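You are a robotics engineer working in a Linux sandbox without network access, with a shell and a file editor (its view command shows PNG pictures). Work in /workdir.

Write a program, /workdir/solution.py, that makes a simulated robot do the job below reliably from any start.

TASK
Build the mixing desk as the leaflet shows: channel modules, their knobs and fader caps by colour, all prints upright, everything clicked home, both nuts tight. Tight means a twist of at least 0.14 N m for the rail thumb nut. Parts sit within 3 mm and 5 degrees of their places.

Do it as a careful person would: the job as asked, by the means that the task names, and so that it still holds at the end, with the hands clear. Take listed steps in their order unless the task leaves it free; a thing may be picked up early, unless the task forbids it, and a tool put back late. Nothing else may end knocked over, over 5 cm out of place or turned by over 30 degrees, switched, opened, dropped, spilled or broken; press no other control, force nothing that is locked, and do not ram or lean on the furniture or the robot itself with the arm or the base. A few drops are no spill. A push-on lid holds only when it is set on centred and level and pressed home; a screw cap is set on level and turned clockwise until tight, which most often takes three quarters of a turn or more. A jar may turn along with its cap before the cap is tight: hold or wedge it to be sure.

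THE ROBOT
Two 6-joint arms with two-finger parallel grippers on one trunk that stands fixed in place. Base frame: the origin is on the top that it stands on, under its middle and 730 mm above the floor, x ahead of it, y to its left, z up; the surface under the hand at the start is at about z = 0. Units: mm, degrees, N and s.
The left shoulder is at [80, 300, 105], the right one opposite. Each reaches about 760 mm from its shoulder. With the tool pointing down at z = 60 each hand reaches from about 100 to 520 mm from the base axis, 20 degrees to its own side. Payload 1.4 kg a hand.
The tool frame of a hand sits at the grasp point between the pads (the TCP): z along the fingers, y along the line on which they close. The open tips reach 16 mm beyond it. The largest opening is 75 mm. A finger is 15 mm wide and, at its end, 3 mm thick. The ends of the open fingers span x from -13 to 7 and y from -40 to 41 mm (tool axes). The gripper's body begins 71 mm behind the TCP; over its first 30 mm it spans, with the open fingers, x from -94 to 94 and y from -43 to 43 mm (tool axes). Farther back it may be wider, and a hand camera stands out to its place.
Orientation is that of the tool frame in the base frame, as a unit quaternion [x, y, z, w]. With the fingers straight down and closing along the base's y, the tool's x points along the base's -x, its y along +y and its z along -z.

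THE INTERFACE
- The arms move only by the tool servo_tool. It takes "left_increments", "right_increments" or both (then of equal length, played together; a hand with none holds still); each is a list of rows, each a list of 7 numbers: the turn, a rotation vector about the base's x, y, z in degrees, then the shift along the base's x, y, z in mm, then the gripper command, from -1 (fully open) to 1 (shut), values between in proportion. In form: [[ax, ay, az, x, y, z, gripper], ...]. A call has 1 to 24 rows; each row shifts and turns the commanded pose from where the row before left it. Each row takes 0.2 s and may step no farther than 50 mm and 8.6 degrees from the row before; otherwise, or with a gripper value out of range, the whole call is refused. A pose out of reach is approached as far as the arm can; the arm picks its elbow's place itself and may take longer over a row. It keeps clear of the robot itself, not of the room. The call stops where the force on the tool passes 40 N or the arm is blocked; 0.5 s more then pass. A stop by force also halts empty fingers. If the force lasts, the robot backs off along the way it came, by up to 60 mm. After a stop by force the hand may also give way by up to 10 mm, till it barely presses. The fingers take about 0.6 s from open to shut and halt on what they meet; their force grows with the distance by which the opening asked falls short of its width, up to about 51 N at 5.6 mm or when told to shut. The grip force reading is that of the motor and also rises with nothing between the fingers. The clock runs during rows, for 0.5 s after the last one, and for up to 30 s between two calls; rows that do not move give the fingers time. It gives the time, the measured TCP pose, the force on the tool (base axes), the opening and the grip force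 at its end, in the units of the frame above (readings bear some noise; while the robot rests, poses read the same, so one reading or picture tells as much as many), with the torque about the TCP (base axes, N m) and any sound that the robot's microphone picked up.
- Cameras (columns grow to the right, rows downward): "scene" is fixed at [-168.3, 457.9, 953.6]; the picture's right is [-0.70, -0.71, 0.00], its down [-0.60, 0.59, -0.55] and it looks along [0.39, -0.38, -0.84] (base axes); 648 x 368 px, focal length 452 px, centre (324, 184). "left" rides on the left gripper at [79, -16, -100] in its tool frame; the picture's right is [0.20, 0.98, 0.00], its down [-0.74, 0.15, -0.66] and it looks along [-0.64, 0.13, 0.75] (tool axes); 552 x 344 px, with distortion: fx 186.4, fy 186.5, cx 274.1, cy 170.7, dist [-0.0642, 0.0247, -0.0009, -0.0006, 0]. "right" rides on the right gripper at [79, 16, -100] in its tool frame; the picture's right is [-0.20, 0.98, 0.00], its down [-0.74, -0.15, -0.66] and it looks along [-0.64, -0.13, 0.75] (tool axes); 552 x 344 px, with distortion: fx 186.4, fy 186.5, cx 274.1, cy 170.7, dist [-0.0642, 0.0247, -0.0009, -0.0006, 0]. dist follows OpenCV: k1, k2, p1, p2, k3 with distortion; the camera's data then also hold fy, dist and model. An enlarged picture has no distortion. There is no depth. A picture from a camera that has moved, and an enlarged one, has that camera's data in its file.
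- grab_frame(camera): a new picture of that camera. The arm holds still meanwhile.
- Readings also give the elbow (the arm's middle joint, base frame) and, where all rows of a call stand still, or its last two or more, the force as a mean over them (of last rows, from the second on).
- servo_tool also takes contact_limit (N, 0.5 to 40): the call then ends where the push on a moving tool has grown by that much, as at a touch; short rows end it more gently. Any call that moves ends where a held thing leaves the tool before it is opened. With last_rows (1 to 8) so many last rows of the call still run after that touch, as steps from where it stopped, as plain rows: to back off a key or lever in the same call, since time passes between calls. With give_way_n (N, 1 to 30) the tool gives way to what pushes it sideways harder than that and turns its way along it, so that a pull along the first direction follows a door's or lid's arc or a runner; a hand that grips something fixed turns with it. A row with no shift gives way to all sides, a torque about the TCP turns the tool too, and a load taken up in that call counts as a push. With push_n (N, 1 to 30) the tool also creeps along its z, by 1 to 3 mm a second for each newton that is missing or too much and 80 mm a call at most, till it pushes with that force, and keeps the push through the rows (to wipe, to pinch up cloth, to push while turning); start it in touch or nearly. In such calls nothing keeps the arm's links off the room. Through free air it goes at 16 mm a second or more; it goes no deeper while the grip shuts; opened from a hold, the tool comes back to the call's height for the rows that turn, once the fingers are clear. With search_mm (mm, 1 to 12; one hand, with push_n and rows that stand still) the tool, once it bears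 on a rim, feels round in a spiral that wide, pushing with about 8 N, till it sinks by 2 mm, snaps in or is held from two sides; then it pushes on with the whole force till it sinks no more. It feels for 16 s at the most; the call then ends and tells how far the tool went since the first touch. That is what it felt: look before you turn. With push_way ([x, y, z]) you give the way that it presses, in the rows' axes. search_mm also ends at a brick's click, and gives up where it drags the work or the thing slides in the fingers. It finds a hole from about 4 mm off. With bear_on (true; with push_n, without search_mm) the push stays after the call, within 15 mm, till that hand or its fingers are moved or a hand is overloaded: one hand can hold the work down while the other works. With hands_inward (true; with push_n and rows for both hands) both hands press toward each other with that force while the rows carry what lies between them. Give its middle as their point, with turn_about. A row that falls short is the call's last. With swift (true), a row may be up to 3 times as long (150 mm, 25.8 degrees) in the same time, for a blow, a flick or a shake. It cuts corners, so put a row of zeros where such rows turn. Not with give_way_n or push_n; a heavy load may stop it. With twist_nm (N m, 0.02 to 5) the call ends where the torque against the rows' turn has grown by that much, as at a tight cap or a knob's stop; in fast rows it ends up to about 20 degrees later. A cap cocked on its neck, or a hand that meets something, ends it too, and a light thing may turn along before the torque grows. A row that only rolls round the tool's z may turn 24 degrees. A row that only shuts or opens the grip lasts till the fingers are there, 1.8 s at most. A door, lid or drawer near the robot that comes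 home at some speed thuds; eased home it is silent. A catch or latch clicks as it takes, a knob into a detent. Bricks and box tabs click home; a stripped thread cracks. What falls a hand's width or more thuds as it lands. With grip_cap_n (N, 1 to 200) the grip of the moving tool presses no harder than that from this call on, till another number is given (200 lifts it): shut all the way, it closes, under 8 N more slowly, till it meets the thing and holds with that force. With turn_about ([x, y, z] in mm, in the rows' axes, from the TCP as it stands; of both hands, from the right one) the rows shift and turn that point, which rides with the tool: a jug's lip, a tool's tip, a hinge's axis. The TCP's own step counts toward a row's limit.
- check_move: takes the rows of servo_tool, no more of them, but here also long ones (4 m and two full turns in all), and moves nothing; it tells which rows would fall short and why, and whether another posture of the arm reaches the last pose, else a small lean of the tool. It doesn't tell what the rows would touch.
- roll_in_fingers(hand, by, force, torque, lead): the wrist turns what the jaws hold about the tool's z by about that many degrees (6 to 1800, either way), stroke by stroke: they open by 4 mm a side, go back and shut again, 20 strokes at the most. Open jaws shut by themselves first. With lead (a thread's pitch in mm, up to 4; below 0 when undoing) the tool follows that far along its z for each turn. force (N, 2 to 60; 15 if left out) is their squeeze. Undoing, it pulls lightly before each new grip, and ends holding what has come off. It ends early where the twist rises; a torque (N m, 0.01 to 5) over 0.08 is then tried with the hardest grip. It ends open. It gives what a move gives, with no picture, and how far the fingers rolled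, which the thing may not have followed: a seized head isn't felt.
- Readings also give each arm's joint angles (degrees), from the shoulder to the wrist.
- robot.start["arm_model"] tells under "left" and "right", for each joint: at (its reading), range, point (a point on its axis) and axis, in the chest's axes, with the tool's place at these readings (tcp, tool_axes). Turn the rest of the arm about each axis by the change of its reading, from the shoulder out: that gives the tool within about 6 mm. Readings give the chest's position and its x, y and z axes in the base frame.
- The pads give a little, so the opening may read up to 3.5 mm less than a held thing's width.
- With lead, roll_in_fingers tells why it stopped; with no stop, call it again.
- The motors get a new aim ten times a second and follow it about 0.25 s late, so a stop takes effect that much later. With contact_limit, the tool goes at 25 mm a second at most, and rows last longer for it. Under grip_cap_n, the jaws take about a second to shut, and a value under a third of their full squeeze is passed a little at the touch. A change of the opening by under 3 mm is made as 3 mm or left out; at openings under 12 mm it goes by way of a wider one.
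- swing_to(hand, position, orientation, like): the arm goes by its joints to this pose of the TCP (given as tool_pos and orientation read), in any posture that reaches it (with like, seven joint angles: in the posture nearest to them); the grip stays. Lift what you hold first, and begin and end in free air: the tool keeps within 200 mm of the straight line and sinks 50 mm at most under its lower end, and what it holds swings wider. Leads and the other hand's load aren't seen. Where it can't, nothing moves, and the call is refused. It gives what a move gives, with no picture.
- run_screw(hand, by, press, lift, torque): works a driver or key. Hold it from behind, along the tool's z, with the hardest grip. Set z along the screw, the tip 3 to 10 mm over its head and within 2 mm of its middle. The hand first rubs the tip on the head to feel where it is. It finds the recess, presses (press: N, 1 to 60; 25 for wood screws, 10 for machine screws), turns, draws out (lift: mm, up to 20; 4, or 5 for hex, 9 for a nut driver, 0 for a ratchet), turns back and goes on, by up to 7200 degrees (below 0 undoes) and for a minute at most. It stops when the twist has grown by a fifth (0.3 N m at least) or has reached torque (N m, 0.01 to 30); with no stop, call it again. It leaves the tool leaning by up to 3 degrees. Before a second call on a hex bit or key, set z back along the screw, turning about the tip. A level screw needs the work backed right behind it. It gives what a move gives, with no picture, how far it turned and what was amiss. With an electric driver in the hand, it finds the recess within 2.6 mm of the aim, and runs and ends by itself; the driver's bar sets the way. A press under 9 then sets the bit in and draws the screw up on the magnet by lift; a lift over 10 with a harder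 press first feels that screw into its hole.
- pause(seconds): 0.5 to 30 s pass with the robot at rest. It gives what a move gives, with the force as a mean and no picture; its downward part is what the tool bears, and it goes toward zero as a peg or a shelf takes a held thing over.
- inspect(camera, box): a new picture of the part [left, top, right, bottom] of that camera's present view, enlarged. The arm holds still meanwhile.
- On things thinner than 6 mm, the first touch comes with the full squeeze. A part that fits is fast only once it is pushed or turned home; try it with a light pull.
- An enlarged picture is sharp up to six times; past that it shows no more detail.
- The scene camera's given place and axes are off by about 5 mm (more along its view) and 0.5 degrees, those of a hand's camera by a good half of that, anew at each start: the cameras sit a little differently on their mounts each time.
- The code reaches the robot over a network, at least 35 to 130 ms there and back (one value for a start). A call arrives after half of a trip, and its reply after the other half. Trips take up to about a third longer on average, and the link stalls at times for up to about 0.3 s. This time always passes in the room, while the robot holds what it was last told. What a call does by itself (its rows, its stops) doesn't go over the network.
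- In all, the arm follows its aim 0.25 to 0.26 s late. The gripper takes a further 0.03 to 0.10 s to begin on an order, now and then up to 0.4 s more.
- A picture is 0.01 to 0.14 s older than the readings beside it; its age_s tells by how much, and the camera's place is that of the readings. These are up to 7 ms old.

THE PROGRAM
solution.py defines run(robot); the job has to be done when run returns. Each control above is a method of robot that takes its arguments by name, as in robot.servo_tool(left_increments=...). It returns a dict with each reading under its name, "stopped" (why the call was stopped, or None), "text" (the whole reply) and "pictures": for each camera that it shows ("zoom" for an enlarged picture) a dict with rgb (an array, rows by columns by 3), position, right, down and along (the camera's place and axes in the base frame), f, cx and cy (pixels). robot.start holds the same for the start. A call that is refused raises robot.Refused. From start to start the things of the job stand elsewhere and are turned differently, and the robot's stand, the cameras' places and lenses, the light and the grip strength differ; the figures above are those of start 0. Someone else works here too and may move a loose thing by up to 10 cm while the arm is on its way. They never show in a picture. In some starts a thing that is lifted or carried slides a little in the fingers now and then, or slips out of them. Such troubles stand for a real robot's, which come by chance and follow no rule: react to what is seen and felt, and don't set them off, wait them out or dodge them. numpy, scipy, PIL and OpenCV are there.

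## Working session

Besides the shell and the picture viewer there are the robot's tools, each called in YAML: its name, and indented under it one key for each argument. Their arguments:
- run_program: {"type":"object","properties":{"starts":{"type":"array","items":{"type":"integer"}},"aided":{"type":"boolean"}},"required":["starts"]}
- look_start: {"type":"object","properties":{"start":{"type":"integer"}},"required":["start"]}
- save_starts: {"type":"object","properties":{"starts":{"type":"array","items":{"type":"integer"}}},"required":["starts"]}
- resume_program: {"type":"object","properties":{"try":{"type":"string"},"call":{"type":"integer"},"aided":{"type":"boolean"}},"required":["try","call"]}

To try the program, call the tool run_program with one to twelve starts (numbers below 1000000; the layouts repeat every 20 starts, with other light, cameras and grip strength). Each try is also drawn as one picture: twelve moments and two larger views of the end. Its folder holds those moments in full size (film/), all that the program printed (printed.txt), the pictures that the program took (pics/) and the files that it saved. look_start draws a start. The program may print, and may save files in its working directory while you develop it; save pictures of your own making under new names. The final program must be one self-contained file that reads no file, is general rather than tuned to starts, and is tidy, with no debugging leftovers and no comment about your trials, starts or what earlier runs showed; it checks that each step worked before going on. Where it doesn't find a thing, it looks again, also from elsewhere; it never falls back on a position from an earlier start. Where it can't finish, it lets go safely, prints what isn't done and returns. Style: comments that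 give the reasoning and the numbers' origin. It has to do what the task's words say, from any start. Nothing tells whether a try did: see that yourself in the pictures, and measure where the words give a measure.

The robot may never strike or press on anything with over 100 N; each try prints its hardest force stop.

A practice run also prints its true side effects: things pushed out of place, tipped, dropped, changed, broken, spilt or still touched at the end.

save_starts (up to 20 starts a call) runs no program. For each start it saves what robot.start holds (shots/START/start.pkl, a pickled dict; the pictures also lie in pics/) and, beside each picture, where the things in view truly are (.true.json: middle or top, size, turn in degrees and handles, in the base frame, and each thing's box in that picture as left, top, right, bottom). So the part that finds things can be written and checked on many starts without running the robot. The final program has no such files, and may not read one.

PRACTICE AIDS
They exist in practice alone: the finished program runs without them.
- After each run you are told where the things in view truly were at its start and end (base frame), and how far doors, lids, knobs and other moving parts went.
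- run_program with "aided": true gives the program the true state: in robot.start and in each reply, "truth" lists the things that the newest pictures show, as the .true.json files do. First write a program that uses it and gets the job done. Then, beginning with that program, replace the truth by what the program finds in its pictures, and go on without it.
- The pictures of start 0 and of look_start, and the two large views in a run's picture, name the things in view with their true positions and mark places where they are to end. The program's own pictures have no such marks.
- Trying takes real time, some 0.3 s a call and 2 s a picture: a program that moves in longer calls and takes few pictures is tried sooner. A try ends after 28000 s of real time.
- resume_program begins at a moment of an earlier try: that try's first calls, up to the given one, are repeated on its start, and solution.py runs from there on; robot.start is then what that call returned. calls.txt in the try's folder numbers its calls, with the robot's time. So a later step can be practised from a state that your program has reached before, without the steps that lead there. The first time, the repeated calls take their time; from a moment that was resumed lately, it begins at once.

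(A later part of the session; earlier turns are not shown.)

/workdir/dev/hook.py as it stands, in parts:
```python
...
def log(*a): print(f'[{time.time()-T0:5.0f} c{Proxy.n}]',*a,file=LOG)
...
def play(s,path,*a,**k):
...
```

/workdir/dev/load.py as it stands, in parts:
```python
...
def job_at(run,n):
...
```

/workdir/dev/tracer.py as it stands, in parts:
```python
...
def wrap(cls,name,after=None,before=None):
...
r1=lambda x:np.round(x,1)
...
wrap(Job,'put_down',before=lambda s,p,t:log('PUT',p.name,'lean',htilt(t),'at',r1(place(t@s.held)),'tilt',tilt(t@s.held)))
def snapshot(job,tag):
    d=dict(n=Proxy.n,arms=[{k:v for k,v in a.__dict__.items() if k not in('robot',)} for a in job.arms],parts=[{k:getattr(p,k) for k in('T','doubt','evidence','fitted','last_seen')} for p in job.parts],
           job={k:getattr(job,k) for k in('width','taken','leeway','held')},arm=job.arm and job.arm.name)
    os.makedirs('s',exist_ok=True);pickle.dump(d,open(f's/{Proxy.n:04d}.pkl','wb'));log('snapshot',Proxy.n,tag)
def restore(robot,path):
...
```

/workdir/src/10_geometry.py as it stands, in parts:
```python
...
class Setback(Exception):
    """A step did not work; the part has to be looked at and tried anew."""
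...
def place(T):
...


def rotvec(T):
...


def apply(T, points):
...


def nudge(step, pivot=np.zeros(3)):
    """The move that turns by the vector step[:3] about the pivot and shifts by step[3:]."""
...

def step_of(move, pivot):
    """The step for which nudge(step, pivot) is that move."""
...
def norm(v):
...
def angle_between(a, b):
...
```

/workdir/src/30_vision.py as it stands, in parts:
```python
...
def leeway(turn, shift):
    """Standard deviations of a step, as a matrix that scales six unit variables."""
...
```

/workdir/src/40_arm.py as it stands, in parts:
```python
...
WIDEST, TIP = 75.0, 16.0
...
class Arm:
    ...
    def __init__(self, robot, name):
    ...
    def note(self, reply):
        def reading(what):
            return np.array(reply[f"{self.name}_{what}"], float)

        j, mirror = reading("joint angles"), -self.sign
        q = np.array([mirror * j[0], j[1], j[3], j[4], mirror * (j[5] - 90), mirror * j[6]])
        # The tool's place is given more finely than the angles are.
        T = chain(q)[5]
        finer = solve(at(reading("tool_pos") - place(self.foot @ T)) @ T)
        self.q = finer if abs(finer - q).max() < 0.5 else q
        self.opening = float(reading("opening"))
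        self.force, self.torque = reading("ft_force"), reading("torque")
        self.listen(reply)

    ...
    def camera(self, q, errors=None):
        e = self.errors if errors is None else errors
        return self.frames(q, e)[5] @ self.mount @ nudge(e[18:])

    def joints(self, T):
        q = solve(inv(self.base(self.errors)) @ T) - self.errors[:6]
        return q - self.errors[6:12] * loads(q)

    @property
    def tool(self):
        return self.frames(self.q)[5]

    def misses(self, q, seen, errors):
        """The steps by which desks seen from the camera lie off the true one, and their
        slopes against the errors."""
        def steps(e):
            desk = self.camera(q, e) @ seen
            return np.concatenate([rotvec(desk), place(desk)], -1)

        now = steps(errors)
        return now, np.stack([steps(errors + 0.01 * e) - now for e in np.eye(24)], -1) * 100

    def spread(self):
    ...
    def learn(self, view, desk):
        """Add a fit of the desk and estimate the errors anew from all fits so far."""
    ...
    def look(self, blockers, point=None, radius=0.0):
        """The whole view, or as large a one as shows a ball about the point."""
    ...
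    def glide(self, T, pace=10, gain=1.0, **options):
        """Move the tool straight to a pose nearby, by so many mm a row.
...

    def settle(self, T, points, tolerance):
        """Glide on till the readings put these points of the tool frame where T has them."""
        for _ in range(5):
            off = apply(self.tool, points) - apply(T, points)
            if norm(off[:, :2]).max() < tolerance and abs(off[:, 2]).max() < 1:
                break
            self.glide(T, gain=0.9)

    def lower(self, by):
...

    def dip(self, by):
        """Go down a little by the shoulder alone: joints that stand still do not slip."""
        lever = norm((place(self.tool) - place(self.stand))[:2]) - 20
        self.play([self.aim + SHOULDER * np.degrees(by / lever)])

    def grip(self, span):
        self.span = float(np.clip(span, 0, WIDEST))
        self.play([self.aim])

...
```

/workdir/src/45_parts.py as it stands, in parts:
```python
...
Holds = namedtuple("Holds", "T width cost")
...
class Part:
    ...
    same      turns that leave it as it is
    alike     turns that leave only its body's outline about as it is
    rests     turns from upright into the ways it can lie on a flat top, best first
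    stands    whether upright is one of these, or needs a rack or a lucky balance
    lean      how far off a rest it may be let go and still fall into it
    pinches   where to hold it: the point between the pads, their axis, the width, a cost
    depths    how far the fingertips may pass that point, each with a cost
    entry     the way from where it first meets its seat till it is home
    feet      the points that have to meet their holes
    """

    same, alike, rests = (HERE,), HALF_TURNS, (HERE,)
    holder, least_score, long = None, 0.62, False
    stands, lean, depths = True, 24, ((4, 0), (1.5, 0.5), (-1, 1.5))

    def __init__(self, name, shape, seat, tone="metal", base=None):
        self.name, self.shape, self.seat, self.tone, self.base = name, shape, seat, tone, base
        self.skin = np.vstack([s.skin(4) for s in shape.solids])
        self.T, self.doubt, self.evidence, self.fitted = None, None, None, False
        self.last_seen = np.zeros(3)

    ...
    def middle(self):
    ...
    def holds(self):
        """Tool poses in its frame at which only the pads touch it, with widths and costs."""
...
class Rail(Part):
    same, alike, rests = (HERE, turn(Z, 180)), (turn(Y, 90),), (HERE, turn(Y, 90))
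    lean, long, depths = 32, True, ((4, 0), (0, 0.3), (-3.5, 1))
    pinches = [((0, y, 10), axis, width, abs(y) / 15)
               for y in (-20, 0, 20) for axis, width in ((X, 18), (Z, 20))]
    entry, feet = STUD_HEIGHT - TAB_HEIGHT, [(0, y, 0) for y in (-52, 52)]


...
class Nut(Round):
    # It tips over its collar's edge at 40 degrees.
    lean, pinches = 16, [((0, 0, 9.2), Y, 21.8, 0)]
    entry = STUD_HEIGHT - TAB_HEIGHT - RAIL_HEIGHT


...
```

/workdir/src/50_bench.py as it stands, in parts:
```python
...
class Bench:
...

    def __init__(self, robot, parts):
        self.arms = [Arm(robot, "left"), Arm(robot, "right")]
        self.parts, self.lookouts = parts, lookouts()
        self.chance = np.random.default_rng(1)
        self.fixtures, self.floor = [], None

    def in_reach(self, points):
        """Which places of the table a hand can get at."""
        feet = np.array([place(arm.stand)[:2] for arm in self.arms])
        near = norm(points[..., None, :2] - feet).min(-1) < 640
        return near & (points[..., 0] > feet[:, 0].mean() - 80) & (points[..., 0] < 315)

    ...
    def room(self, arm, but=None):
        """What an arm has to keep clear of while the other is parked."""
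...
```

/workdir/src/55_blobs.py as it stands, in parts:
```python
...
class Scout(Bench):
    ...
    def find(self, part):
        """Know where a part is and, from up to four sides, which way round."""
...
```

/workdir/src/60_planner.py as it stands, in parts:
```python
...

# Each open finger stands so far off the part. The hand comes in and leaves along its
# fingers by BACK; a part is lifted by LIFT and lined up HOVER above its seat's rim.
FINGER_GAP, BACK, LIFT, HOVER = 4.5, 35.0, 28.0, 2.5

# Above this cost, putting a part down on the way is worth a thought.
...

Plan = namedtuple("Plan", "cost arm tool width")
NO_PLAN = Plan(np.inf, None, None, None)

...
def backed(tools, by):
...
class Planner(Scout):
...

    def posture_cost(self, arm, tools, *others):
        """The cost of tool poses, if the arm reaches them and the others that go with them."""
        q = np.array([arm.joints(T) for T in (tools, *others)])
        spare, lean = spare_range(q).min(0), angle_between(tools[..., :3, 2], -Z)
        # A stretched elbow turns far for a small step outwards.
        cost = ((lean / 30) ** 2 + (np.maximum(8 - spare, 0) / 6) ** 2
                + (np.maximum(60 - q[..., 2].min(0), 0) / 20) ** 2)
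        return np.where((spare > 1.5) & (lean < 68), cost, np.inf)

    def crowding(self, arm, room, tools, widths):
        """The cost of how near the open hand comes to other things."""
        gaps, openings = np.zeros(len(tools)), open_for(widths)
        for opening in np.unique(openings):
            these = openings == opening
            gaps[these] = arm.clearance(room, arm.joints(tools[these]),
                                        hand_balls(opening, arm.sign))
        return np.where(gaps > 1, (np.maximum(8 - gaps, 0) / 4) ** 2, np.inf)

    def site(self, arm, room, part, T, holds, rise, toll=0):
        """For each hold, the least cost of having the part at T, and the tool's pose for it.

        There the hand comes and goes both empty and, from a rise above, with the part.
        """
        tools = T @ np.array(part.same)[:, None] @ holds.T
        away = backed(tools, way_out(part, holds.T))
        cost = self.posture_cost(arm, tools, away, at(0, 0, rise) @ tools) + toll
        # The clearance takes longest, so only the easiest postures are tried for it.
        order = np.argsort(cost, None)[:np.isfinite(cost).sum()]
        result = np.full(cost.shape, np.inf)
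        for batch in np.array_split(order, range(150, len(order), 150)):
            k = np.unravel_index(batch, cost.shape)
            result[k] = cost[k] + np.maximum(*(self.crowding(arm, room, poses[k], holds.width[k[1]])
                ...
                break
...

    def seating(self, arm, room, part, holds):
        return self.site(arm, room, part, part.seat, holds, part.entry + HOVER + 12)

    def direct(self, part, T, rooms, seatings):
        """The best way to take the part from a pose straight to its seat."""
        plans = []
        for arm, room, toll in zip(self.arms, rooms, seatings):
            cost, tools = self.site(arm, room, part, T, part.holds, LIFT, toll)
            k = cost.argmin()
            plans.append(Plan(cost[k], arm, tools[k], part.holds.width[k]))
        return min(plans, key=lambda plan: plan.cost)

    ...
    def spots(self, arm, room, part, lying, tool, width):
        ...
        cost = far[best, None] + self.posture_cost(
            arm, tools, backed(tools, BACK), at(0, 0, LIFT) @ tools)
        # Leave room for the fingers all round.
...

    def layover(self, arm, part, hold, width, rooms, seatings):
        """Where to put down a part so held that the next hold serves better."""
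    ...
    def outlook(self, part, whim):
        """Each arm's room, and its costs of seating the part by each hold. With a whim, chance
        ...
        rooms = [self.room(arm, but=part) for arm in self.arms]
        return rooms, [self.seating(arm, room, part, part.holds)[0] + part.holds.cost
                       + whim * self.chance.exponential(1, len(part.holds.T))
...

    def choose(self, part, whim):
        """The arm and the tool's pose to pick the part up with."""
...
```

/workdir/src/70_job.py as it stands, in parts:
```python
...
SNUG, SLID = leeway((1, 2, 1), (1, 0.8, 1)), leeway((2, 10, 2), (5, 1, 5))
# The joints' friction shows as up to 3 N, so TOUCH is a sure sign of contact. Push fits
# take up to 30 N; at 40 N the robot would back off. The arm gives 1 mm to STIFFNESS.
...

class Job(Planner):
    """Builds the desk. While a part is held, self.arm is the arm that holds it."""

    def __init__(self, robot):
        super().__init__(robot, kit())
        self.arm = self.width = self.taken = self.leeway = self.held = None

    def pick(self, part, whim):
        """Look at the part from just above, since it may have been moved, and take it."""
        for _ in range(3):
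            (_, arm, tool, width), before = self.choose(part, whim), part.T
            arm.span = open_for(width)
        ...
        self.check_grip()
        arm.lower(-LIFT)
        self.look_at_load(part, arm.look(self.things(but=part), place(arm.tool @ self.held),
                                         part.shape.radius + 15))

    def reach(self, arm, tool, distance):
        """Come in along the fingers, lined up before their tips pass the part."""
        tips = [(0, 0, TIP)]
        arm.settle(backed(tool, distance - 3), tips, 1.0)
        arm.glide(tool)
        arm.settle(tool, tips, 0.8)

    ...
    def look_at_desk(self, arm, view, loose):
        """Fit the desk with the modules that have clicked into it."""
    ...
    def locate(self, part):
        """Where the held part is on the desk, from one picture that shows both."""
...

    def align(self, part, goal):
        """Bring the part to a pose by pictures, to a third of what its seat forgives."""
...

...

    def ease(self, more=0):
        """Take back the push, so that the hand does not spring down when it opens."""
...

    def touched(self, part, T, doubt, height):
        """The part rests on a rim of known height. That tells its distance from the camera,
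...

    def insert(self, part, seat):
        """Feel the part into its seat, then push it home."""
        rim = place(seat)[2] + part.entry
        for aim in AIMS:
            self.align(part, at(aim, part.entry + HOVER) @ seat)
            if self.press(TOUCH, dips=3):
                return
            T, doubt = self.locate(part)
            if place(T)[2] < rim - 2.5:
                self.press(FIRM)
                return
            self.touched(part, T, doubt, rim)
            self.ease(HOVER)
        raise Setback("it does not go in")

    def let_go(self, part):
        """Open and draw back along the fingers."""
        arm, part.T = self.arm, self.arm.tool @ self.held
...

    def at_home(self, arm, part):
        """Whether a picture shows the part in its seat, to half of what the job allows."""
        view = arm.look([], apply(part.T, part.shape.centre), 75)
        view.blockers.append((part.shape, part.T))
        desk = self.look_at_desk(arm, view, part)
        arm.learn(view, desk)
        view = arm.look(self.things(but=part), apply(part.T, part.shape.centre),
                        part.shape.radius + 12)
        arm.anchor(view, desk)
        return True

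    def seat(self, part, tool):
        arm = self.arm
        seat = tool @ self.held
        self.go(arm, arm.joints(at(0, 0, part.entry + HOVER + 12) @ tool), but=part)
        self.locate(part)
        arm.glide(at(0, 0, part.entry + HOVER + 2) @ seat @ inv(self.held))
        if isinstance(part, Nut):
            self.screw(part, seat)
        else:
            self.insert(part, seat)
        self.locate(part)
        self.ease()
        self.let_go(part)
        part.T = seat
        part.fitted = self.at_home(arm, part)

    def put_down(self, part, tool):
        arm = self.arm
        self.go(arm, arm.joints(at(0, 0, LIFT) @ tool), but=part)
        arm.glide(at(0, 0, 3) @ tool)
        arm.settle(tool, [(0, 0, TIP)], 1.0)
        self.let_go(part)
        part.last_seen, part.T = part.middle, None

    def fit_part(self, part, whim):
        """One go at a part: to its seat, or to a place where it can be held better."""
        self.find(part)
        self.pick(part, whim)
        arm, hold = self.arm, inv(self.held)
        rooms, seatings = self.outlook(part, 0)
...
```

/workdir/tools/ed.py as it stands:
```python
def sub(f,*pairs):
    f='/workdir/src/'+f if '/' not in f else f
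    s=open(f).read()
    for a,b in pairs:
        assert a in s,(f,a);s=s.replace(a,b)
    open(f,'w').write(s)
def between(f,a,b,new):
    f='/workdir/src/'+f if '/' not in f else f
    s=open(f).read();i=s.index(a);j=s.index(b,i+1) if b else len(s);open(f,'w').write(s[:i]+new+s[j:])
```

```bash
cd /workdir; PYTHONPATH=tools python - <<'E'
from ed import *
between('40_arm.py','    def dip(self, by):','    def grip(self, span):','')
sub('40_arm.py',
('''        self.force, self.torque = reading("ft_force"), reading("torque")
''','''        self.force, self.torque = (self.stand[:3, :3] @ reading(r) for r in ("ft_force", "torque"))
'''),
('''        """Glide on till the readings put these points of the tool frame where T has them."""
        for _ in range(5):
            off = apply(self.tool, points) - apply(T, points)
            if norm(off[:, :2]).max() < tolerance and abs(off[:, 2]).max() < 1:
                break
            self.glide(T, gain=0.9)
''','''        """Glide on till the readings put the fingertips where T has them."""
        for _ in range(4):
            if norm(apply(self.tool, TIP * Z) - apply(T, TIP * Z)) < tolerance:
                break
            self.glide(T, gain=0.85)
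'''),('def settle(self, T, points, tolerance):','def settle(self, T, tolerance):'))
sub('45_parts.py',('''    feet      the points that have to meet their holes
''','''    feet      the points that have to meet their holes
    snaps     whether it is a push fit
'''),('holder, least_score, long = None, 0.62, False','holder, least_score, long, snaps = None, 0.62, False, True'),
('''    entry, feet = STUD_HEIGHT - TAB_HEIGHT, [(0, y, 0) for y in (-52, 52)]''','''    entry, feet, snaps = STUD_HEIGHT - TAB_HEIGHT, [(0, y, 0) for y in (-52, 52)], False'''),
('''    entry = STUD_HEIGHT - TAB_HEIGHT - RAIL_HEIGHT''','''    entry, snaps = STUD_HEIGHT - TAB_HEIGHT - RAIL_HEIGHT, False'''),
('''    @property
    def flips(self):''','''    @property
    def lift(self):
        """How far to raise it, to be clear of its seat or of what it lay on."""
        return self.entry + 17

    @property
    def flips(self):'''))
sub('60_planner.py',
('''# Each open finger stands so far off the part. The hand comes in and leaves along its
# fingers by BACK; a part is lifted by LIFT and lined up HOVER above its seat's rim.
FINGER_GAP, BACK, LIFT, HOVER = 4.5, 35.0, 28.0, 2.5
''','''# Each open finger stands so far off the part. The hand comes in and leaves along its
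# fingers by BACK.
FINGER_GAP, BACK = 4.5, 35.0
'''),
('''Plan = namedtuple("Plan", "cost arm tool width")
NO_PLAN = Plan(np.inf, None, None, None)''','''Plan = namedtuple("Plan", "cost arm tool width direct", defaults=(False,))
NO_PLAN = Plan(np.inf, None, None, None)'''),
('''    def posture_cost(self, arm, tools, *others):''','''    def __init__(self, robot, parts):
        super().__init__(robot, parts)
        # The arm that holds a part, if any.
        self.arm = None

    @property
    def reserve(self):
        """Millimetres and degrees kept in hand while it is not known how the part will sit."""
        return 0 if self.arm else 1.5

    def posture_cost(self, arm, tools, *others):'''),
('(spare > 1.5) & (lean < 68)','(spare > self.reserve) & (lean < 68 - self.reserve)'),
('np.where(gaps > 1, ','np.where(gaps > 2 * self.reserve - 2, '),
('def site(self, arm, room, part, T, holds, rise, toll=0):','def site(self, arm, room, part, T, holds, toll=0):'),
('There the hand comes and goes both empty and, from a rise above, with the part.','There the hand comes and goes both empty and, from above, with the part.'),
('at(0, 0, rise) @ tools) + toll','at(0, 0, part.lift) @ tools) + toll'),
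('''    def seating(self, arm, room, part, holds):
        return self.site(arm, room, part, part.seat, holds, part.entry + HOVER + 12)

''',''),
('part.holds, LIFT, toll)','part.holds, toll)'),('holds, LIFT, toll)','holds, toll)'),
('Plan(cost[k], arm, tools[k], part.holds.width[k]))','Plan(cost[k], arm, tools[k], part.holds.width[k], True))'),
('at(0, 0, LIFT) @ tools)','at(0, 0, part.lift) @ tools)'),
('self.seating(arm, room, part, part.holds)[0]','self.site(arm, room, part, part.seat, part.holds)[0]'),
)
between('70_job.py','# The joints\' friction shows','class Job','''# The joints' friction shows as up to FRICTION (N), so TOUCH is a sure sign of contact.
# Push fits take up to 30 N; at 40 N the robot would back off. PROBE is enough to get a
# part well into its hole. The arm gives 1 mm to STIFFNESS.
FRICTION, TOUCH, PROBE, FIRM, STIFFNESS = 3.0, 7.0, 13.0, 31.0, 1.7
# A part is lined up this far above its seat's rim.
HOVER = 3.0
# Where to aim (mm off the seat) at each try to get a part in.
AIMS = [(0, 0), (0, 0), (0, 0), (0.8, 0), (-0.8, 0), (0, 0.8), (0, -0.8)]


''')
sub('70_job.py',('self.arm = self.width = self.taken','self.width = self.taken'),
('''            (_, arm, tool, width), before = self.choose(part, whim), part.T''','''            (_, arm, tool, width, direct), before = self.choose(part, whim), part.T'''),
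('arm.lower(-LIFT)','arm.lower(-part.lift)'),
('''                                         part.shape.radius + 15))
''','''                                         part.shape.radius + 15))
        return direct
'''),
('''        tips = [(0, 0, TIP)]
        arm.settle(backed(tool, distance - 3), tips, 1.0)
        arm.glide(tool)
        arm.settle(tool, tips, 0.8)''','''        arm.settle(backed(tool, distance - 3), 2.0)
        arm.glide(tool)
        arm.settle(tool, 1.2)'''))
between('70_job.py','    def align(self, part, goal):','    def ease(self','''    def set_on(self, part, seat):
        """Line the part up above a seat by pictures, then move it just past the rim.

        Each move errs by about 0.6 mm and the seats forgive about 1.4 mm, so
        there is no use in lining up more finely than to a millimetre.
        """
        above = at(0, 0, part.entry + HOVER) @ seat
        for round_ in range(8):
            T, _ = self.locate(part)
            off = apply(T, part.feet) - apply(above, part.feet)
            if (norm(off[:, :2]).max() < 0.9 + 0.05 * round_ and abs(off[:, 2]).max() < 2
                    and angle_between(T[:3, 2], Z) < 1.5):
                break
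            self.arm.glide(above @ inv(self.held), gain=0.9)
        self.arm.glide(at(0, 0, -HOVER - 2) @ above @ inv(self.held), gain=0.9)

    def press(self, limit, clicks):
        """Go down in short steps till a new click is heard or the part pushes back with that
        force. The hand gives way to what pushes it aside, lest the part jam."""
        arm = self.arm
        for _ in range(20):
            if arm.clicks > clicks or arm.force[2] > limit:
                break
            aside = arm.force[:2] - np.clip(arm.force[:2], -FRICTION, FRICTION)
            down = min(1.5 + (limit - arm.force[2]) / 4, 5)
            arm.glide(at(aside / STIFFNESS / 2, -down) @ arm.tool)
        return arm.clicks > clicks

''')
between('70_job.py','    def insert(self','    def let_go','''    def insert(self, part, seat):
        """Feel the part into its seat, then push it home."""
        rim, clicks = place(seat)[2] + part.entry, self.arm.clicks
        for aim in AIMS:
            self.set_on(part, at(aim, 0) @ seat)
            if self.press(PROBE if part.snaps else TOUCH, clicks):
                return
            T, doubt = self.locate(part)
            if place(T)[2] < rim - 2.5:
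                if part.snaps:
                    self.press(FIRM, clicks)
                return
            self.touched(part, T, doubt, rim)
            self.ease(HOVER)
        raise Setback("it does not go in")

''')
between('70_job.py','    def at_home(self',None,'''    def at_home(self, arm, part):
        """Whether a picture shows the part in its seat, within what the job allows."""
        view = arm.look([], apply(part.T, part.shape.centre), 75)
        view.blockers.append((part.shape, part.T))
        desk = self.look_at_desk(arm, view, part)
        view.blockers = [entry for entry in view.blockers if entry[0] is not part.shape]
        found = fit([(part.shape, desk.T @ part.T)], view, leeway(2, 1.5))
        arm.learn(view, desk)
        step = step_of(inv(desk.T) @ found.T @ inv(part.T), part.middle)
        return found.score > part.least_score - 0.1 and norm(step[:3]) < 5 and norm(step[3:]) < 2.5

    def seat(self, part, tool):
        arm = self.arm
        seat = tool @ self.held
        self.go(arm, arm.joints(at(0, 0, part.lift - 5) @ tool), but=part)
        if isinstance(part, Nut):
            self.screw(part, seat)
        else:
            self.insert(part, seat)
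        self.locate(part)
        self.ease()
        self.let_go(part)
        part.T = seat
        part.fitted = self.at_home(arm, part)

    def put_down(self, part, tool):
        arm = self.arm
        self.go(arm, arm.joints(at(0, 0, part.lift) @ tool), but=part)
        arm.glide(at(0, 0, 3) @ tool)
        arm.settle(tool, 1.2)
        self.let_go(part)
        part.last_seen, part.T = part.middle, None

    def fit_part(self, part, whim):
        """One go at a part: to its seat, or to a place where it can be held better."""
        self.find(part)
        direct = self.pick(part, whim)
        arm, hold = self.arm, inv(self.held)
        cost, tools = self.site(arm, self.room(arm, but=part), part, part.seat,
                                Holds(hold[None], np.array([self.width]), None))
        if not (direct and np.isfinite(cost[0])):
            detour = self.layover(arm, part, hold, self.width, *self.outlook(part, 0))
            if detour.cost < cost[0]:
                return self.put_down(part, detour.tool)
        if not np.isfinite(cost[0]):
            raise Setback("there is no place to take it to")
        self.seat(part, tools[0])
''')
sub('dev/tracer.py',("""def snapshot""","""wrap(Job,'at_home',lambda s,r,a,p:log('HOME',p.name,r))
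def snapshot"""))
E
cd dev; cat > /tmp/t.py <<'E'
import sys;sys.path.insert(0,'/workdir/dev')
from load import *
j=job_at('017_start0',318)
def describe(j,p,whim=0):
    t=time.time()
    try: pl=j.choose(p,whim)
    except Setback as e: print(p.name,e);return
    h=inv(p.T)@pl.tool
    print(f'{p.name:18s}',p.middle.round(),'tilt',round(angle_between(p.T[:3,2],Z)),pl.arm.name,f'cost {pl.cost:.1f}','direct' if pl.direct else 'LAYOVER','lean',round(angle_between(pl.tool[:3,2],-Z)),'seatlean',round(angle_between(h[:3,2],-Z)),'w',round(pl.width),f'{time.time()-t:.1f}s')
for p in j.parts[4:]:
    describe(j,p);p.T=p.seat;p.fitted=True
E
python /tmp/t.py
```

```text
rail               [-240.  -61.  -37.] tilt 1 left cost 3.7 LAYOVER lean 1 seatlean 0 w 18 0.5s
left nut           [  29. -234.  -29.] tilt 0 right cost 3.7 direct lean 30 seatlean 30 w 22 0.2s
right nut          [  54. -282.  -29.] tilt 0 right cost 0.9 direct lean 15 seatlean 15 w 22 0.1s
red knob           [ -91. -208.  -29.] tilt 0 left cost 1.7 direct lean 15 seatlean 15 w 17 0.2s
yellow knob        [-139. -368.  -39.] tilt 90 right cost 5.7 LAYOVER lean 30 seatlean 60 w 17 1.3s
green knob         [-181. -183.  -39.] tilt 90 right cost 6.0 LAYOVER lean 30 seatlean 60 w 17 1.7s
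blue knob          [-146. -258.  -29.] tilt 0 right cost 0.4 direct lean 0 seatlean 0 w 17 0.2s
red fader cap      [-138.  246.  -30.] tilt 0 left cost 0.3 direct lean 0 seatlean 0 w 24 0.2s
yellow fader cap   [-88. 384. -30.] tilt 0 left cost 0.0 direct lean 0 seatlean 0 w 16 0.1s
green fader cap    [-105.  301.  -30.] tilt 0 left cost 0.0 direct lean 0 seatlean 0 w 16 0.1s
blue fader cap     [-63. 342. -30.] tilt 0 left cost 0.9 direct lean 0 seatlean 0 w 16 0.1s
battery            [  85. -371.  -21.] tilt 26 right cost 5.7 LAYOVER lean 23 seatlean 30 w 70 0.9s
meter              [ 103. -208.  -15.] tilt 0 right cost 0.3 direct lean 0 seatlean 0 w 38 0.2s
master knob        [ -65. -287.  -29.] tilt 0 right cost 0.0 direct lean 0 seatlean 0 w 33 0.2s
phones knob        [ -42. -210.  -30.] tilt 0 right cost 0.0 direct lean 0 seatlean 0 w 23 0.2s
aerial             [  25. -323.   19.] tilt 0 right cost 5.5 direct lean 45 seatlean 45 w 11 0.4s
```

```bash
cd /workdir; cat > solution.py <<'E'
import sys;sys.path.insert(0,'/workdir/dev')
from tracer import *
class Stop(Exception): pass
def screw(self,part,seat):
    arm=self.arm
    self.set_on(part,seat);self.press(TOUCH,arm.clicks);self.locate(part)
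    arm.play([arm.aim]);snapshot(self,'nut on');raise Stop
Job.screw=screw
def run(robot):
    b=restore(robot,'/workdir/runs/017_start14/s/0269.pkl')
    b.fit_part(b.parts[4],0)
    b.arms[0].play([b.arms[0].aim]);snapshot(b,'nut')
    try: b.fit_part(b.parts[5],0)
    except Stop: pass
E
```

```text
(no output)
```

resume_program:
  try: "017_start14"
  call: 269

```text
start 14: the program ran to its end; ended at 397 s after 55 calls; force stops 0; side effects: desk nut0 is still touched; picture: runs/020_start14/film.png
truly, at the start (base frame, mm): module clamp rail middle [174.0, -44.0, 10.0], turned 87.0 degrees; red channel module middle [429.0, 46.0, 34.0], turned -90.0 degrees; red channel knob middle [273.0, -513.0, 19.0], turned -90.0 degrees; red fader cap middle [304.0, -66.0, 18.0], turned 179.0 degrees; green channel module middle [429.0, 107.0, 34.0], turned -90.0 degrees; yellow channel module middle [429.0, -76.0, 34.0], turned -90.0 degrees; green channel knob middle [234.0, -486.0, 19.0], turned 59.0 degrees; green fader cap middle [270.0, -12.0, 18.0], turned 157.0 degrees; yellow fader cap middle [317.0, 84.0, 18.0], turned 176.0 degrees; blue channel module middle [429.0, -15.0, 34.0], turned -90.0 degrees; blue channel knob middle [221.0, -532.0, 19.0], turned -149.0 degrees; blue fader cap middle [253.0, 68.0, 18.0], turned 45.0 degrees; yellow channel knob middle [244.0, -627.0, 19.0], turned -152.0 degrees; rail thumb nut middle [431.0, -453.0, 18.0], turned -161.0 degrees; rail thumb nut middle [403.0, -535.0, 18.0], turned -90.0 degrees; level meter module middle [557.0, -508.0, 27.0], turned -5.0 degrees
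truly, at the end (base frame, mm): module clamp rail middle [417.0, -242.0, 66.0], turned 90.0 degrees; red channel module middle [355.0, -163.0, 59.0], turned -90.0 degrees; red channel knob middle [273.0, -513.0, 19.0], turned -90.0 degrees; red fader cap middle [304.0, -66.0, 18.0], turned 179.0 degrees; green channel module middle [355.0, -267.0, 60.0], turned -90.0 degrees; yellow channel module middle [354.0, -215.0, 59.0], turned -90.0 degrees; green channel knob middle [234.0, -486.0, 19.0], turned 59.0 degrees; green fader cap middle [270.0, -12.0, 18.0], turned 157.0 degrees; yellow fader cap middle [317.0, 84.0, 18.0], turned 176.0 degrees; blue channel module middle [355.0, -319.0, 59.0], turned -90.0 degrees; blue channel knob middle [221.0, -532.0, 19.0], turned -149.0 degrees; blue fader cap middle [253.0, 68.0, 18.0], turned 45.0 degrees; yellow channel knob middle [244.0, -627.0, 19.0], turned -152.0 degrees; rail thumb nut middle [416.0, -189.0, 90.0], turned 54.0 degrees; rail thumb nut middle [403.0, -535.0, 18.0], turned -90.0 degrees; level meter module middle [557.0, -508.0, 27.0], turned -5.0 degrees
```

```bash
cd /workdir; cat runs/020_start14/log.txt | tr -s ' ' | cut -c1-200
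```

```text
[ 313 c269] choose rail right cost 2.7 lean 0 w 18 hold [ 0. 0. 29.5] 0
[ 317 c271] study rail 271 True [-204.9 231.7 -38.2] tilt 0.0 ev [665. 399.]
[ 322 c277] load 277 0.93 344 open 17.4 [ 2.6 -0.4 0. 0.2 -0.4 0.6]
[ 322 c277] SEAT rail lean 2 q [ 17. 23. 86. 72. 0. -72.]
[ 327 c279] load 279 0.93 302 open 17.4 [ 0.5 0.1 0.1 0.7 0.2 -0.3]
[ 327 c279] desk 279 0.74 2498 [-0. 0.2 -0.1 -0.8 -1. 0.8]
[ 327 c279] at [ 2.6 3.7 42.5] tilt [-0.2 2. ] feet [ 2.6 -48.3 2.6 55.7] F [-2.09 -0.72 -2. ]
[ 329 c281] load 281 0.93 302 open 17.4 [ 0.2 0.2 0.2 0.6 0.2 -0.4]
[ 329 c281] desk 281 0.73 2463 [-0.1 0. 0. 1.1 -0.5 0.1]
[ 329 c281] at [-2.3 0.8 35.2] tilt [0. 0.7] feet [ -2.5 -51.2 -2.2 52.8] F [ 0.39 0.7 -0.3 ]
[ 331 c283] load 283 0.92 302 open 17.4 [ 0.3 0.1 0.2 0.6 0.2 -0.3]
[ 331 c283] desk 283 0.73 2506 [-0.1 0.1 -0. 0.1 -0.2 0.2]
[ 331 c283] at [-0.5 0.3 36.3] tilt [0.1 0.1] feet [ -0.7 -51.7 -0.3 52.3] F [ 0.5 -0.4 -1.9]
[ 344 c295] press False -4.1:-1 -7.6:-0 -10.7:-1 -14.9:-1 -18.3:-2 -21.1:-1 -24.5:-1 -27.5:-2 -31.5:-1 -32.7:7 -33.2:9 side [-0.8 -1.8]
[ 346 c296] load 296 0.91 302 open 17.4 [ 0.1 0.3 0.2 0.7 0.2 -0.3]
[ 346 c296] desk 296 0.73 2054 [ 0. 0.2 0.1 -0.1 -0.1 -1.3]
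[ 346 c296] at [-0.5 -1.3 0.3] tilt [-0.1 -0.5] feet [ -0.3 -53.3 -0.7 50.7] F [0.69 0.81 8.8 ]
[ 347 c297] load 297 0.92 302 open 17.4 [ 0.1 0.3 0.2 0.6 0.2 -0.3]
[ 347 c297] desk 297 0.74 2054 [ 0. 0.1 0. 0.1 0. -0.1]
[ 347 c297] at [-0.5 -1.3 0.3] tilt [-0.1 -0.6] feet [ -0.3 -53.3 -0.7 50.7] F [0.69 0.81 8.8 ]
[ 352 c301] desk 301 0.73 2206 [-0. -0. 0.1 -0.2 0.9 1.1]
[ 352 c301] HOME rail True
[ 353 c302] snapshot 302 nut
[ 353 c302] choose left nut right cost 0.0 lean 0 w 21.8 hold [ 0. -0. 21.2] 0
[ 359 c305] study left nut 305 True [ 51.4 -177.3 -28.2] tilt 0.0 ev [97. 44.]
[ 366 c312] load 312 0.75 89 open 19.4 [ 0.4 -0.8 -0. 0.2 -0. 0.2]
[ 366 c312] SEAT left nut lean 1 q [ 25. 19. 87. 71. 1. -94.]
[ 378 c315] load 315 0.80 89 open 19.4 [-0.7 -0.6 -0. 0. 0.1 0.3]
[ 378 c315] desk 315 0.74 2226 [-0.1 0. 0.1 -0.1 0.3 0.6]
[ 378 c315] at [-0.1 -0.8 22.2] tilt [-0.8 1. ] feet F [1.3 0.11 0.7 ]
[ 380 c317] load 317 0.86 91 open 19.4 [-0.7 -0.7 -0. -0.1 0.1 0.4]
[ 380 c317] desk 317 0.75 2128 [-0.1 0.1 -0. 0.2 -0.1 0.1]
[ 380 c317] at [-0.7 -0.1 16.3] tilt [0.1 0. ] feet F [ 0.89 0.61 -0.6 ]
[ 390 c322] press False -3.3:-1 -6.6:5 -7.0:7 -7.2:8 side [-0.1 -0.3]
[ 392 c323] load 323 0.78 91 open 19.2 [-0.6 -0.7 0. -0. 0.1 0.4]
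[ 392 c323] desk 323 0.75 2018 [-0.1 0. -0.1 -0.1 -0.5 -1. ]
[ 392 c323] at [-0. -0.3 5.5] tilt [ 0.2 -0.4] feet F [1.09 1.21 8.2 ]
[ 395 c324] snapshot 324 nut on
```

```bash
cd /workdir; cat > solution.py <<'E'
import sys;sys.path.insert(0,'/workdir/dev')
from tracer import *
def run(robot):
    b=restore(robot,'/workdir/runs/020_start14/s/0324.pkl')
    arm=b.arm;p=b.parts[5];stud=place(p.seat)
    def st(tag): log(tag,'z',r1(place(arm.tool@b.held)-stud),'F',arm.force,'T',arm.torque,'open',arm.opening,'q6',r1(arm.q[5]))
    def spin(by,down=0,**o):
        now=arm.tool;n=int(abs(by)/8)+1
        line=np.array([nudge(np.array([0,0,-by*k/n,0,0,-down*k/n]),stud)@now for k in range(n+1)])
        q=arm.joints(line);arm.play(arm.aim+q[1:]-q[0],**o)
    st('start')
    for stroke in range(12):
        for k in range(3):
            try: spin(60,.17,twist_nm=.12)
            except Setback as e: st('STOP');b.locate(p);snapshot(b,'stop');return
            st(f'turn {stroke}')
        b.locate(p)
        if stroke==0: b.ease()
        arm.grip(30);st('open');spin(-180);st('back');arm.grip(0);st('shut')
        snapshot(b,'shut')
E
```

```text
(no output)
```

resume_program:
  try: "020_start14"
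  call: 324

```text
start 14: the program crashed; ended at 498 s after 47 calls; force stops 0; side effects: none; picture: runs/021_start14/film.png
truly, at the start (base frame, mm): module clamp rail middle [174.0, -44.0, 10.0], turned 87.0 degrees; red channel module middle [429.0, 46.0, 34.0], turned -90.0 degrees; red channel knob middle [273.0, -513.0, 19.0], turned -90.0 degrees; red fader cap middle [304.0, -66.0, 18.0], turned 179.0 degrees; green channel module middle [429.0, 107.0, 34.0], turned -90.0 degrees; yellow channel module middle [429.0, -76.0, 34.0], turned -90.0 degrees; green channel knob middle [234.0, -486.0, 19.0], turned 59.0 degrees; green fader cap middle [270.0, -12.0, 18.0], turned 157.0 degrees; yellow fader cap middle [317.0, 84.0, 18.0], turned 176.0 degrees; blue channel module middle [429.0, -15.0, 34.0], turned -90.0 degrees; blue channel knob middle [221.0, -532.0, 19.0], turned -149.0 degrees; blue fader cap middle [253.0, 68.0, 18.0], turned 45.0 degrees; yellow channel knob middle [244.0, -627.0, 19.0], turned -152.0 degrees; rail thumb nut middle [431.0, -453.0, 18.0], turned -161.0 degrees; rail thumb nut middle [403.0, -535.0, 18.0], turned -90.0 degrees; level meter module middle [557.0, -508.0, 27.0], turned -5.0 degrees
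truly, at the end (base frame, mm): module clamp rail middle [417.0, -242.0, 66.0], turned 90.0 degrees; red channel module middle [355.0, -163.0, 59.0], turned -90.0 degrees; red channel knob middle [273.0, -513.0, 19.0], turned -90.0 degrees; red fader cap middle [304.0, -66.0, 18.0], turned 179.0 degrees; green channel module middle [355.0, -267.0, 60.0], turned -90.0 degrees; yellow channel module middle [354.0, -215.0, 59.0], turned -90.0 degrees; green channel knob middle [234.0, -486.0, 19.0], turned 59.0 degrees; green fader cap middle [270.0, -12.0, 18.0], turned 157.0 degrees; yellow fader cap middle [317.0, 84.0, 18.0], turned 176.0 degrees; blue channel module middle [355.0, -319.0, 59.0], turned -90.0 degrees; blue channel knob middle [221.0, -532.0, 19.0], turned -149.0 degrees; blue fader cap middle [253.0, 68.0, 18.0], turned 45.0 degrees; yellow channel knob middle [244.0, -627.0, 19.0], turned -152.0 degrees; rail thumb nut middle [416.0, -189.0, 87.0], turned 70.0 degrees; rail thumb nut middle [403.0, -535.0, 18.0], turned -90.0 degrees; level meter module middle [557.0, -508.0, 27.0], turned -5.0 degrees
Traceback (most recent call last):
  File "solution.py", line 17, in run
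    b.locate(p)
    ~~~~~~~~^^^
  File "/workdir/dev/tracer.py", line 7, in g
    r=f(s,*a,**k)
  File "/workdir/src/70_job.py", line 95, in locate
    load = self.look_at_load(part, view)
  File "/workdir/dev/tracer.py", line 7, in g
    r=f(s,*a,**k)
  File "/workdir/src/70_job.py", line 66, in look_at_load
    self.check_grip()
    ~~~~~~~~~~~~~~~^^
  File "/workdir/src/70_job.py", line 62, in check_grip
    raise Setback("it is not between the fingers as it should be")
core.Setback: it is not between the fingers as it should be
```

```bash
cd /workdir; cat runs/021_start14/log.txt | tr -s ' ' | grep -v -E ' desk | load '| cut -c1-200
```

```text
[ 60 c324] start z [-0. -0.3 5.5] F [1.29 1.01 7.7 ] T [-0.05 0.31 0.04] open 19.2 q6 -94.3
[ 67 c325] turn 0 z [-0. -1.2 5.4] F [-2.01 0.88 4. ] T [-0.07 0.03 0.05] open 19.2 q6 -37.3
[ 73 c326] turn 0 z [-0.2 -0.1 5.3] F [3.6 0.33 9.4 ] T [-0.04 0.11 0.01] open 19.2 q6 16.6
[ 79 c327] turn 0 z [-0.6 0.9 4.8] F [ 0.7 -0.29 6.3 ] T [ 0.02 -0.16 0. ] open 19.2 q6 70.7
[ 80 c328] at [-0.3 -0.1 5.5] tilt [0.7 0.8] feet F [ 0.7 -0.29 6.3 ]
[ 84 c330] open z [ 0.1 -0.6 6.5] F [-0.99 -0.71 0.8 ] T [ 0. -0.01 0.02] open 30.2 q6 71.3
[ 88 c331] back z [-0.9 0.1 6. ] F [-1.1 -0.11 -0.9 ] T [-0.03 -0.01 -0.01] open 30.2 q6 -93.3
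[ 90 c332] shut z [-0.3 0.8 6.7] F [-0.6 -0.21 0.7 ] T [ 0.01 -0.03 0.03] open 19.0 q6 -93.1
[ 90 c332] snapshot 332 shut
[ 97 c333] turn 1 z [0.3 0.8 6.9] F [-1.89 -1.52 -0.7 ] T [0.18 0.08 0.01] open 19.0 q6 -36.4
[ 103 c334] turn 1 z [ 1.2 -0.8 7.1] F [ 1.2 -0.09 3.1 ] T [ 0.11 -0.05 -0.02] open 19.0 q6 16.0
[ 110 c335] turn 1 z [ 0.4 -1.5 6.8] F [ 1.31 -1.59 1.1 ] T [ 0.22 -0.39 0.02] open 19.0 q6 70.3
[ 111 c336] at [-0.4 -0.2 4.9] tilt [1.2 1. ] feet F [ 1.31 -1.59 1.1 ]
[ 114 c337] open z [-0. -0.7 4.6] F [-0.2 0.1 0.4] T [-0.03 0.03 0.04] open 30.1 q6 70.2
[ 118 c338] back z [-1.5 1.5 3.7] F [1.2 0.11 0.1 ] T [-0.02 -0.02 0.01] open 30.1 q6 -92.4
[ 120 c339] shut z [-1. 1.9 4.4] F [1.4 0.01 1.4 ] T [-0.01 0.07 0.03] open 18.9 q6 -92.5
[ 120 c339] snapshot 339 shut
[ 127 c340] turn 2 z [1.7 0.7 4.7] F [-2. -0.22 -0.2 ] T [0.16 0.06 0.06] open 18.9 q6 -36.4
[ 134 c341] turn 2 z [ 1.9 -0.8 4.8] F [-1.39 -1.21 0.4 ] T [ 0.16 -0.11 0.04] open 18.9 q6 16.1
[ 141 c342] turn 2 z [ 0.5 -2. 4.6] F [-0.79 -0.61 1.2 ] T [ 0.23 -0.31 0.05] open 18.9 q6 69.8
[ 142 c343] at [ 0.1 -0.9 3.3] tilt [1.1 0.3] feet F [-0.79 -0.61 1.2 ]
[ 144 c344] open z [-0. -1.3 3.3] F [-0.4 0.5 -0.5] T [ 0. -0.04 0.02] open 29.9 q6 69.7
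[ 148 c345] back z [-1.7 1.3 1.3] F [1.5 0.41 0.3 ] T [-0.03 -0.01 -0.01] open 29.9 q6 -91.6
[ 151 c346] shut z [-0.8 1.6 1.8] F [-0.59 -1.31 -0.8 ] T [-0.04 0.05 0. ] open 18.9 q6 -91.7
[ 151 c346] snapshot 346 shut
[ 158 c347] turn 3 z [1.6 1.4 2.1] F [ 0.3 -0.5 -0.1] T [0.05 0.22 0.02] open 18.9 q6 -36.0
[ 165 c348] turn 3 z [ 2.7 -1.2 2. ] F [-3.57 -3.03 -0.1 ] T [ 0.37 -0.17 0.03] open 18.9 q6 16.0
[ 173 c349] turn 3 z [ 1.5 -3.4 1.7] F [ 0.1 -0.4 -0.4] T [ 0.16 -0.26 0.05] open 18.9 q6 69.0
[ 174 c350] at [ 0.3 -1.5 2.3] tilt [-0.4 -0.4] feet F [ 0.1 -0.4 -0.4]
[ 176 c351] open z [-1. -1.1 2.6] F [ 1.19 0.71 -0.1 ] T [ 0. -0.01 0. ] open 29.9 q6 69.5
[ 180 c352] back z [-1.1 0.8 1.9] F [0.39 1.3 0. ] T [ 0. -0.02 0. ] open 29.9 q6 -91.5
[ 182 c353] shut z [-0.5 1.5 3.1] F [-0.5 -0.3 0. ] T [-0.02 0.01 0.03] open 18.9 q6 -91.4
[ 182 c353] snapshot 353 shut
[ 189 c354] turn 4 z [1.4 0.1 3.1] F [-2.1 -0.42 0. ] T [0.08 0.02 0.03] open 18.9 q6 -35.8
[ 196 c355] turn 4 z [ 2.3 -1. 3.5] F [ 4.2 -0.36 6. ] T [-0.07 0.1 0.09] open 18.9 q6 15.9
[ 203 c356] turn 4 z [ 1.2 -2.4 2.8] F [ 1.5 -0.39 2.4 ] T [-0.02 0.03 0.05] open 18.9 q6 69.1
[ 204 c357] at [-0.2 -0.9 2.3] tilt [ 0.2 -0. ] feet F [ 1.5 -0.39 2.4 ]
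[ 206 c358] open z [-2.1 -1.1 2.6] F [-0.51 0.7 0.2 ] T [ 0. -0.01 -0.03] open 29.9 q6 69.1
[ 210 c359] back z [1.4 1.8 1.9] F [ 1.31 -0.59 -1.6 ] T [ 0.05 -0.02 0. ] open 29.9 q6 -91.1
[ 212 c360] shut z [-0.2 0.9 1.8] F [-0.3 0.3 0.1] T [-0.01 -0.01 0.02] open 18.9 q6 -90.9
[ 212 c360] snapshot 360 shut
[ 219 c361] turn 5 z [1.2 0. 1.7] F [-1.98 -2.52 -0.2 ] T [ 0.04 -0.09 0.01] open 18.9 q6 -35.4
[ 226 c362] turn 5 z [ 1.4 -0.9 2. ] F [ 1.9 -0.48 1.8 ] T [0.22 0.13 0.05] open 18.9 q6 15.8
[ 232 c363] turn 5 z [ 0.8 -2.4 1.4] F [-0.49 -1.6 -0.4 ] T [ 0.15 -0.23 0.05] open 18.9 q6 68.6
[ 233 c364] at [-0.2 -1.1 1.8] tilt [-0.9 -0.2] feet F [-0.49 -1.6 -0.4 ]
[ 235 c365] open z [-0.1 -1.3 2. ] F [-0.5 0.4 0.5] T [0.01 0.02 0.02] open 29.9 q6 68.6
[ 239 c366] back z [-1.7 1.3 1.1] F [1.9 0.22 0.5 ] T [0.02 0.01 0. ] open 29.9 q6 -90.6
[ 241 c367] shut z [-1.6 6.1 1.2] F [-0.9 -0.11 0.1 ] T [ 0.07 0.04 -0.01] open 0.0 q6 -90.5
[ 241 c367] snapshot 367 shut
[ 246 c368] turn 6 z [4.1 4.1 1.6] F [-1.81 0.68 -0.2 ] T [0.02 0.04 0. ] open 0.0 q6 -34.5
[ 252 c369] turn 6 z [ 7.6 -3.6 -0.3] F [-0.1 0.1 0.9] T [ 0.01 -0.02 0.02] open 0.0 q6 15.9
[ 257 c370] turn 6 z [ -0.7 -10.5 -0.5] F [ 1.11 -0.59 -0.1 ] T [ 0.04 -0.01 -0.02] open 0.0 q6 68.1
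```

```bash
cd /workdir
cat > solution.py <<'E'
import sys;sys.path.insert(0,'/workdir/dev')
from tracer import *
def run(robot):
    b=restore(robot,'/workdir/runs/020_start14/s/0324.pkl')
    arm=b.arm;p=b.parts[5];stud=place(p.seat)
    def st(tag): log(tag,'z',r1(place(arm.tool@b.held)-stud),'F',arm.force,'T',arm.torque,'open',arm.opening,'q6',r1(arm.q[5]))
    T0=at(stud-place(arm.tool@b.held))@arm.tool
    def pose(a,z): return nudge(np.array([0,0,-a,0,0,z]),stud)@T0
    def spin(a0,a1,z0,z1,step=8,**o):
        n=int(abs(a1-a0)/step)+1
        arm.play(arm.joints(np.array([pose(a,z) for a,z in zip(np.linspace(a0,a1,n+1),np.linspace(z0,z1,n+1))]))[1:],**o)
    z=4.5
    for stroke in range(14):
        try: spin(0,190,z,z-.53,twist_nm=.12)
        except Setback as e: st('STOP');break
        z-=.53
        st(f'turn {stroke}')
        arm.grip(30);spin(190,0,z,z,24,swift=True);st('back');arm.grip(0)
        snapshot(b,'shut')
    b.locate(p)
    arm.grip(30);arm.play([arm.joints(pose(0,0))]*1) if 0 else None
    now=rotvec(T0@inv(arm.tool))[2]%360;log('angle',now)
    spin(now,0,0,0);arm.grip(0);st('shut');snapshot(b,'near tight')
    for a in range(0,190,10):
        spin(a,a+10,0,0,rest=3);st(f'a {a+10}')
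E
```

```text
(no output)
```

resume_program:
  try: "020_start14"
  call: 324

```text
start 14: the program ran to its end; ended at 571 s after 84 calls; force stops 0; side effects: desk nut0 is still touched; picture: runs/022_start14/film.png
truly, at the start (base frame, mm): module clamp rail middle [174.0, -44.0, 10.0], turned 87.0 degrees; red channel module middle [429.0, 46.0, 34.0], turned -90.0 degrees; red channel knob middle [273.0, -513.0, 19.0], turned -90.0 degrees; red fader cap middle [304.0, -66.0, 18.0], turned 179.0 degrees; green channel module middle [429.0, 107.0, 34.0], turned -90.0 degrees; yellow channel module middle [429.0, -76.0, 34.0], turned -90.0 degrees; green channel knob middle [234.0, -486.0, 19.0], turned 59.0 degrees; green fader cap middle [270.0, -12.0, 18.0], turned 157.0 degrees; yellow fader cap middle [317.0, 84.0, 18.0], turned 176.0 degrees; blue channel module middle [429.0, -15.0, 34.0], turned -90.0 degrees; blue channel knob middle [221.0, -532.0, 19.0], turned -149.0 degrees; blue fader cap middle [253.0, 68.0, 18.0], turned 45.0 degrees; yellow channel knob middle [244.0, -627.0, 19.0], turned -152.0 degrees; rail thumb nut middle [431.0, -453.0, 18.0], turned -161.0 degrees; rail thumb nut middle [403.0, -535.0, 18.0], turned -90.0 degrees; level meter module middle [557.0, -508.0, 27.0], turned -5.0 degrees
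truly, at the end (base frame, mm): module clamp rail middle [416.0, -240.0, 66.0], turned 91.0 degrees; red channel module middle [354.0, -163.0, 59.0], turned -90.0 degrees; red channel knob middle [273.0, -513.0, 19.0], turned -90.0 degrees; red fader cap middle [304.0, -66.0, 18.0], turned 179.0 degrees; green channel module middle [355.0, -267.0, 59.0], turned -90.0 degrees; yellow channel module middle [354.0, -215.0, 59.0], turned -90.0 degrees; green channel knob middle [234.0, -486.0, 19.0], turned 59.0 degrees; green fader cap middle [270.0, -12.0, 18.0], turned 157.0 degrees; yellow fader cap middle [317.0, 84.0, 18.0], turned 176.0 degrees; blue channel module middle [355.0, -319.0, 59.0], turned -90.0 degrees; blue channel knob middle [221.0, -532.0, 19.0], turned -149.0 degrees; blue fader cap middle [253.0, 68.0, 18.0], turned 45.0 degrees; yellow channel knob middle [244.0, -627.0, 19.0], turned -152.0 degrees; rail thumb nut middle [416.0, -189.0, 83.0], turned -161.0 degrees; rail thumb nut middle [403.0, -535.0, 18.0], turned -90.0 degrees; level meter module middle [557.0, -508.0, 27.0], turned -5.0 degrees
```

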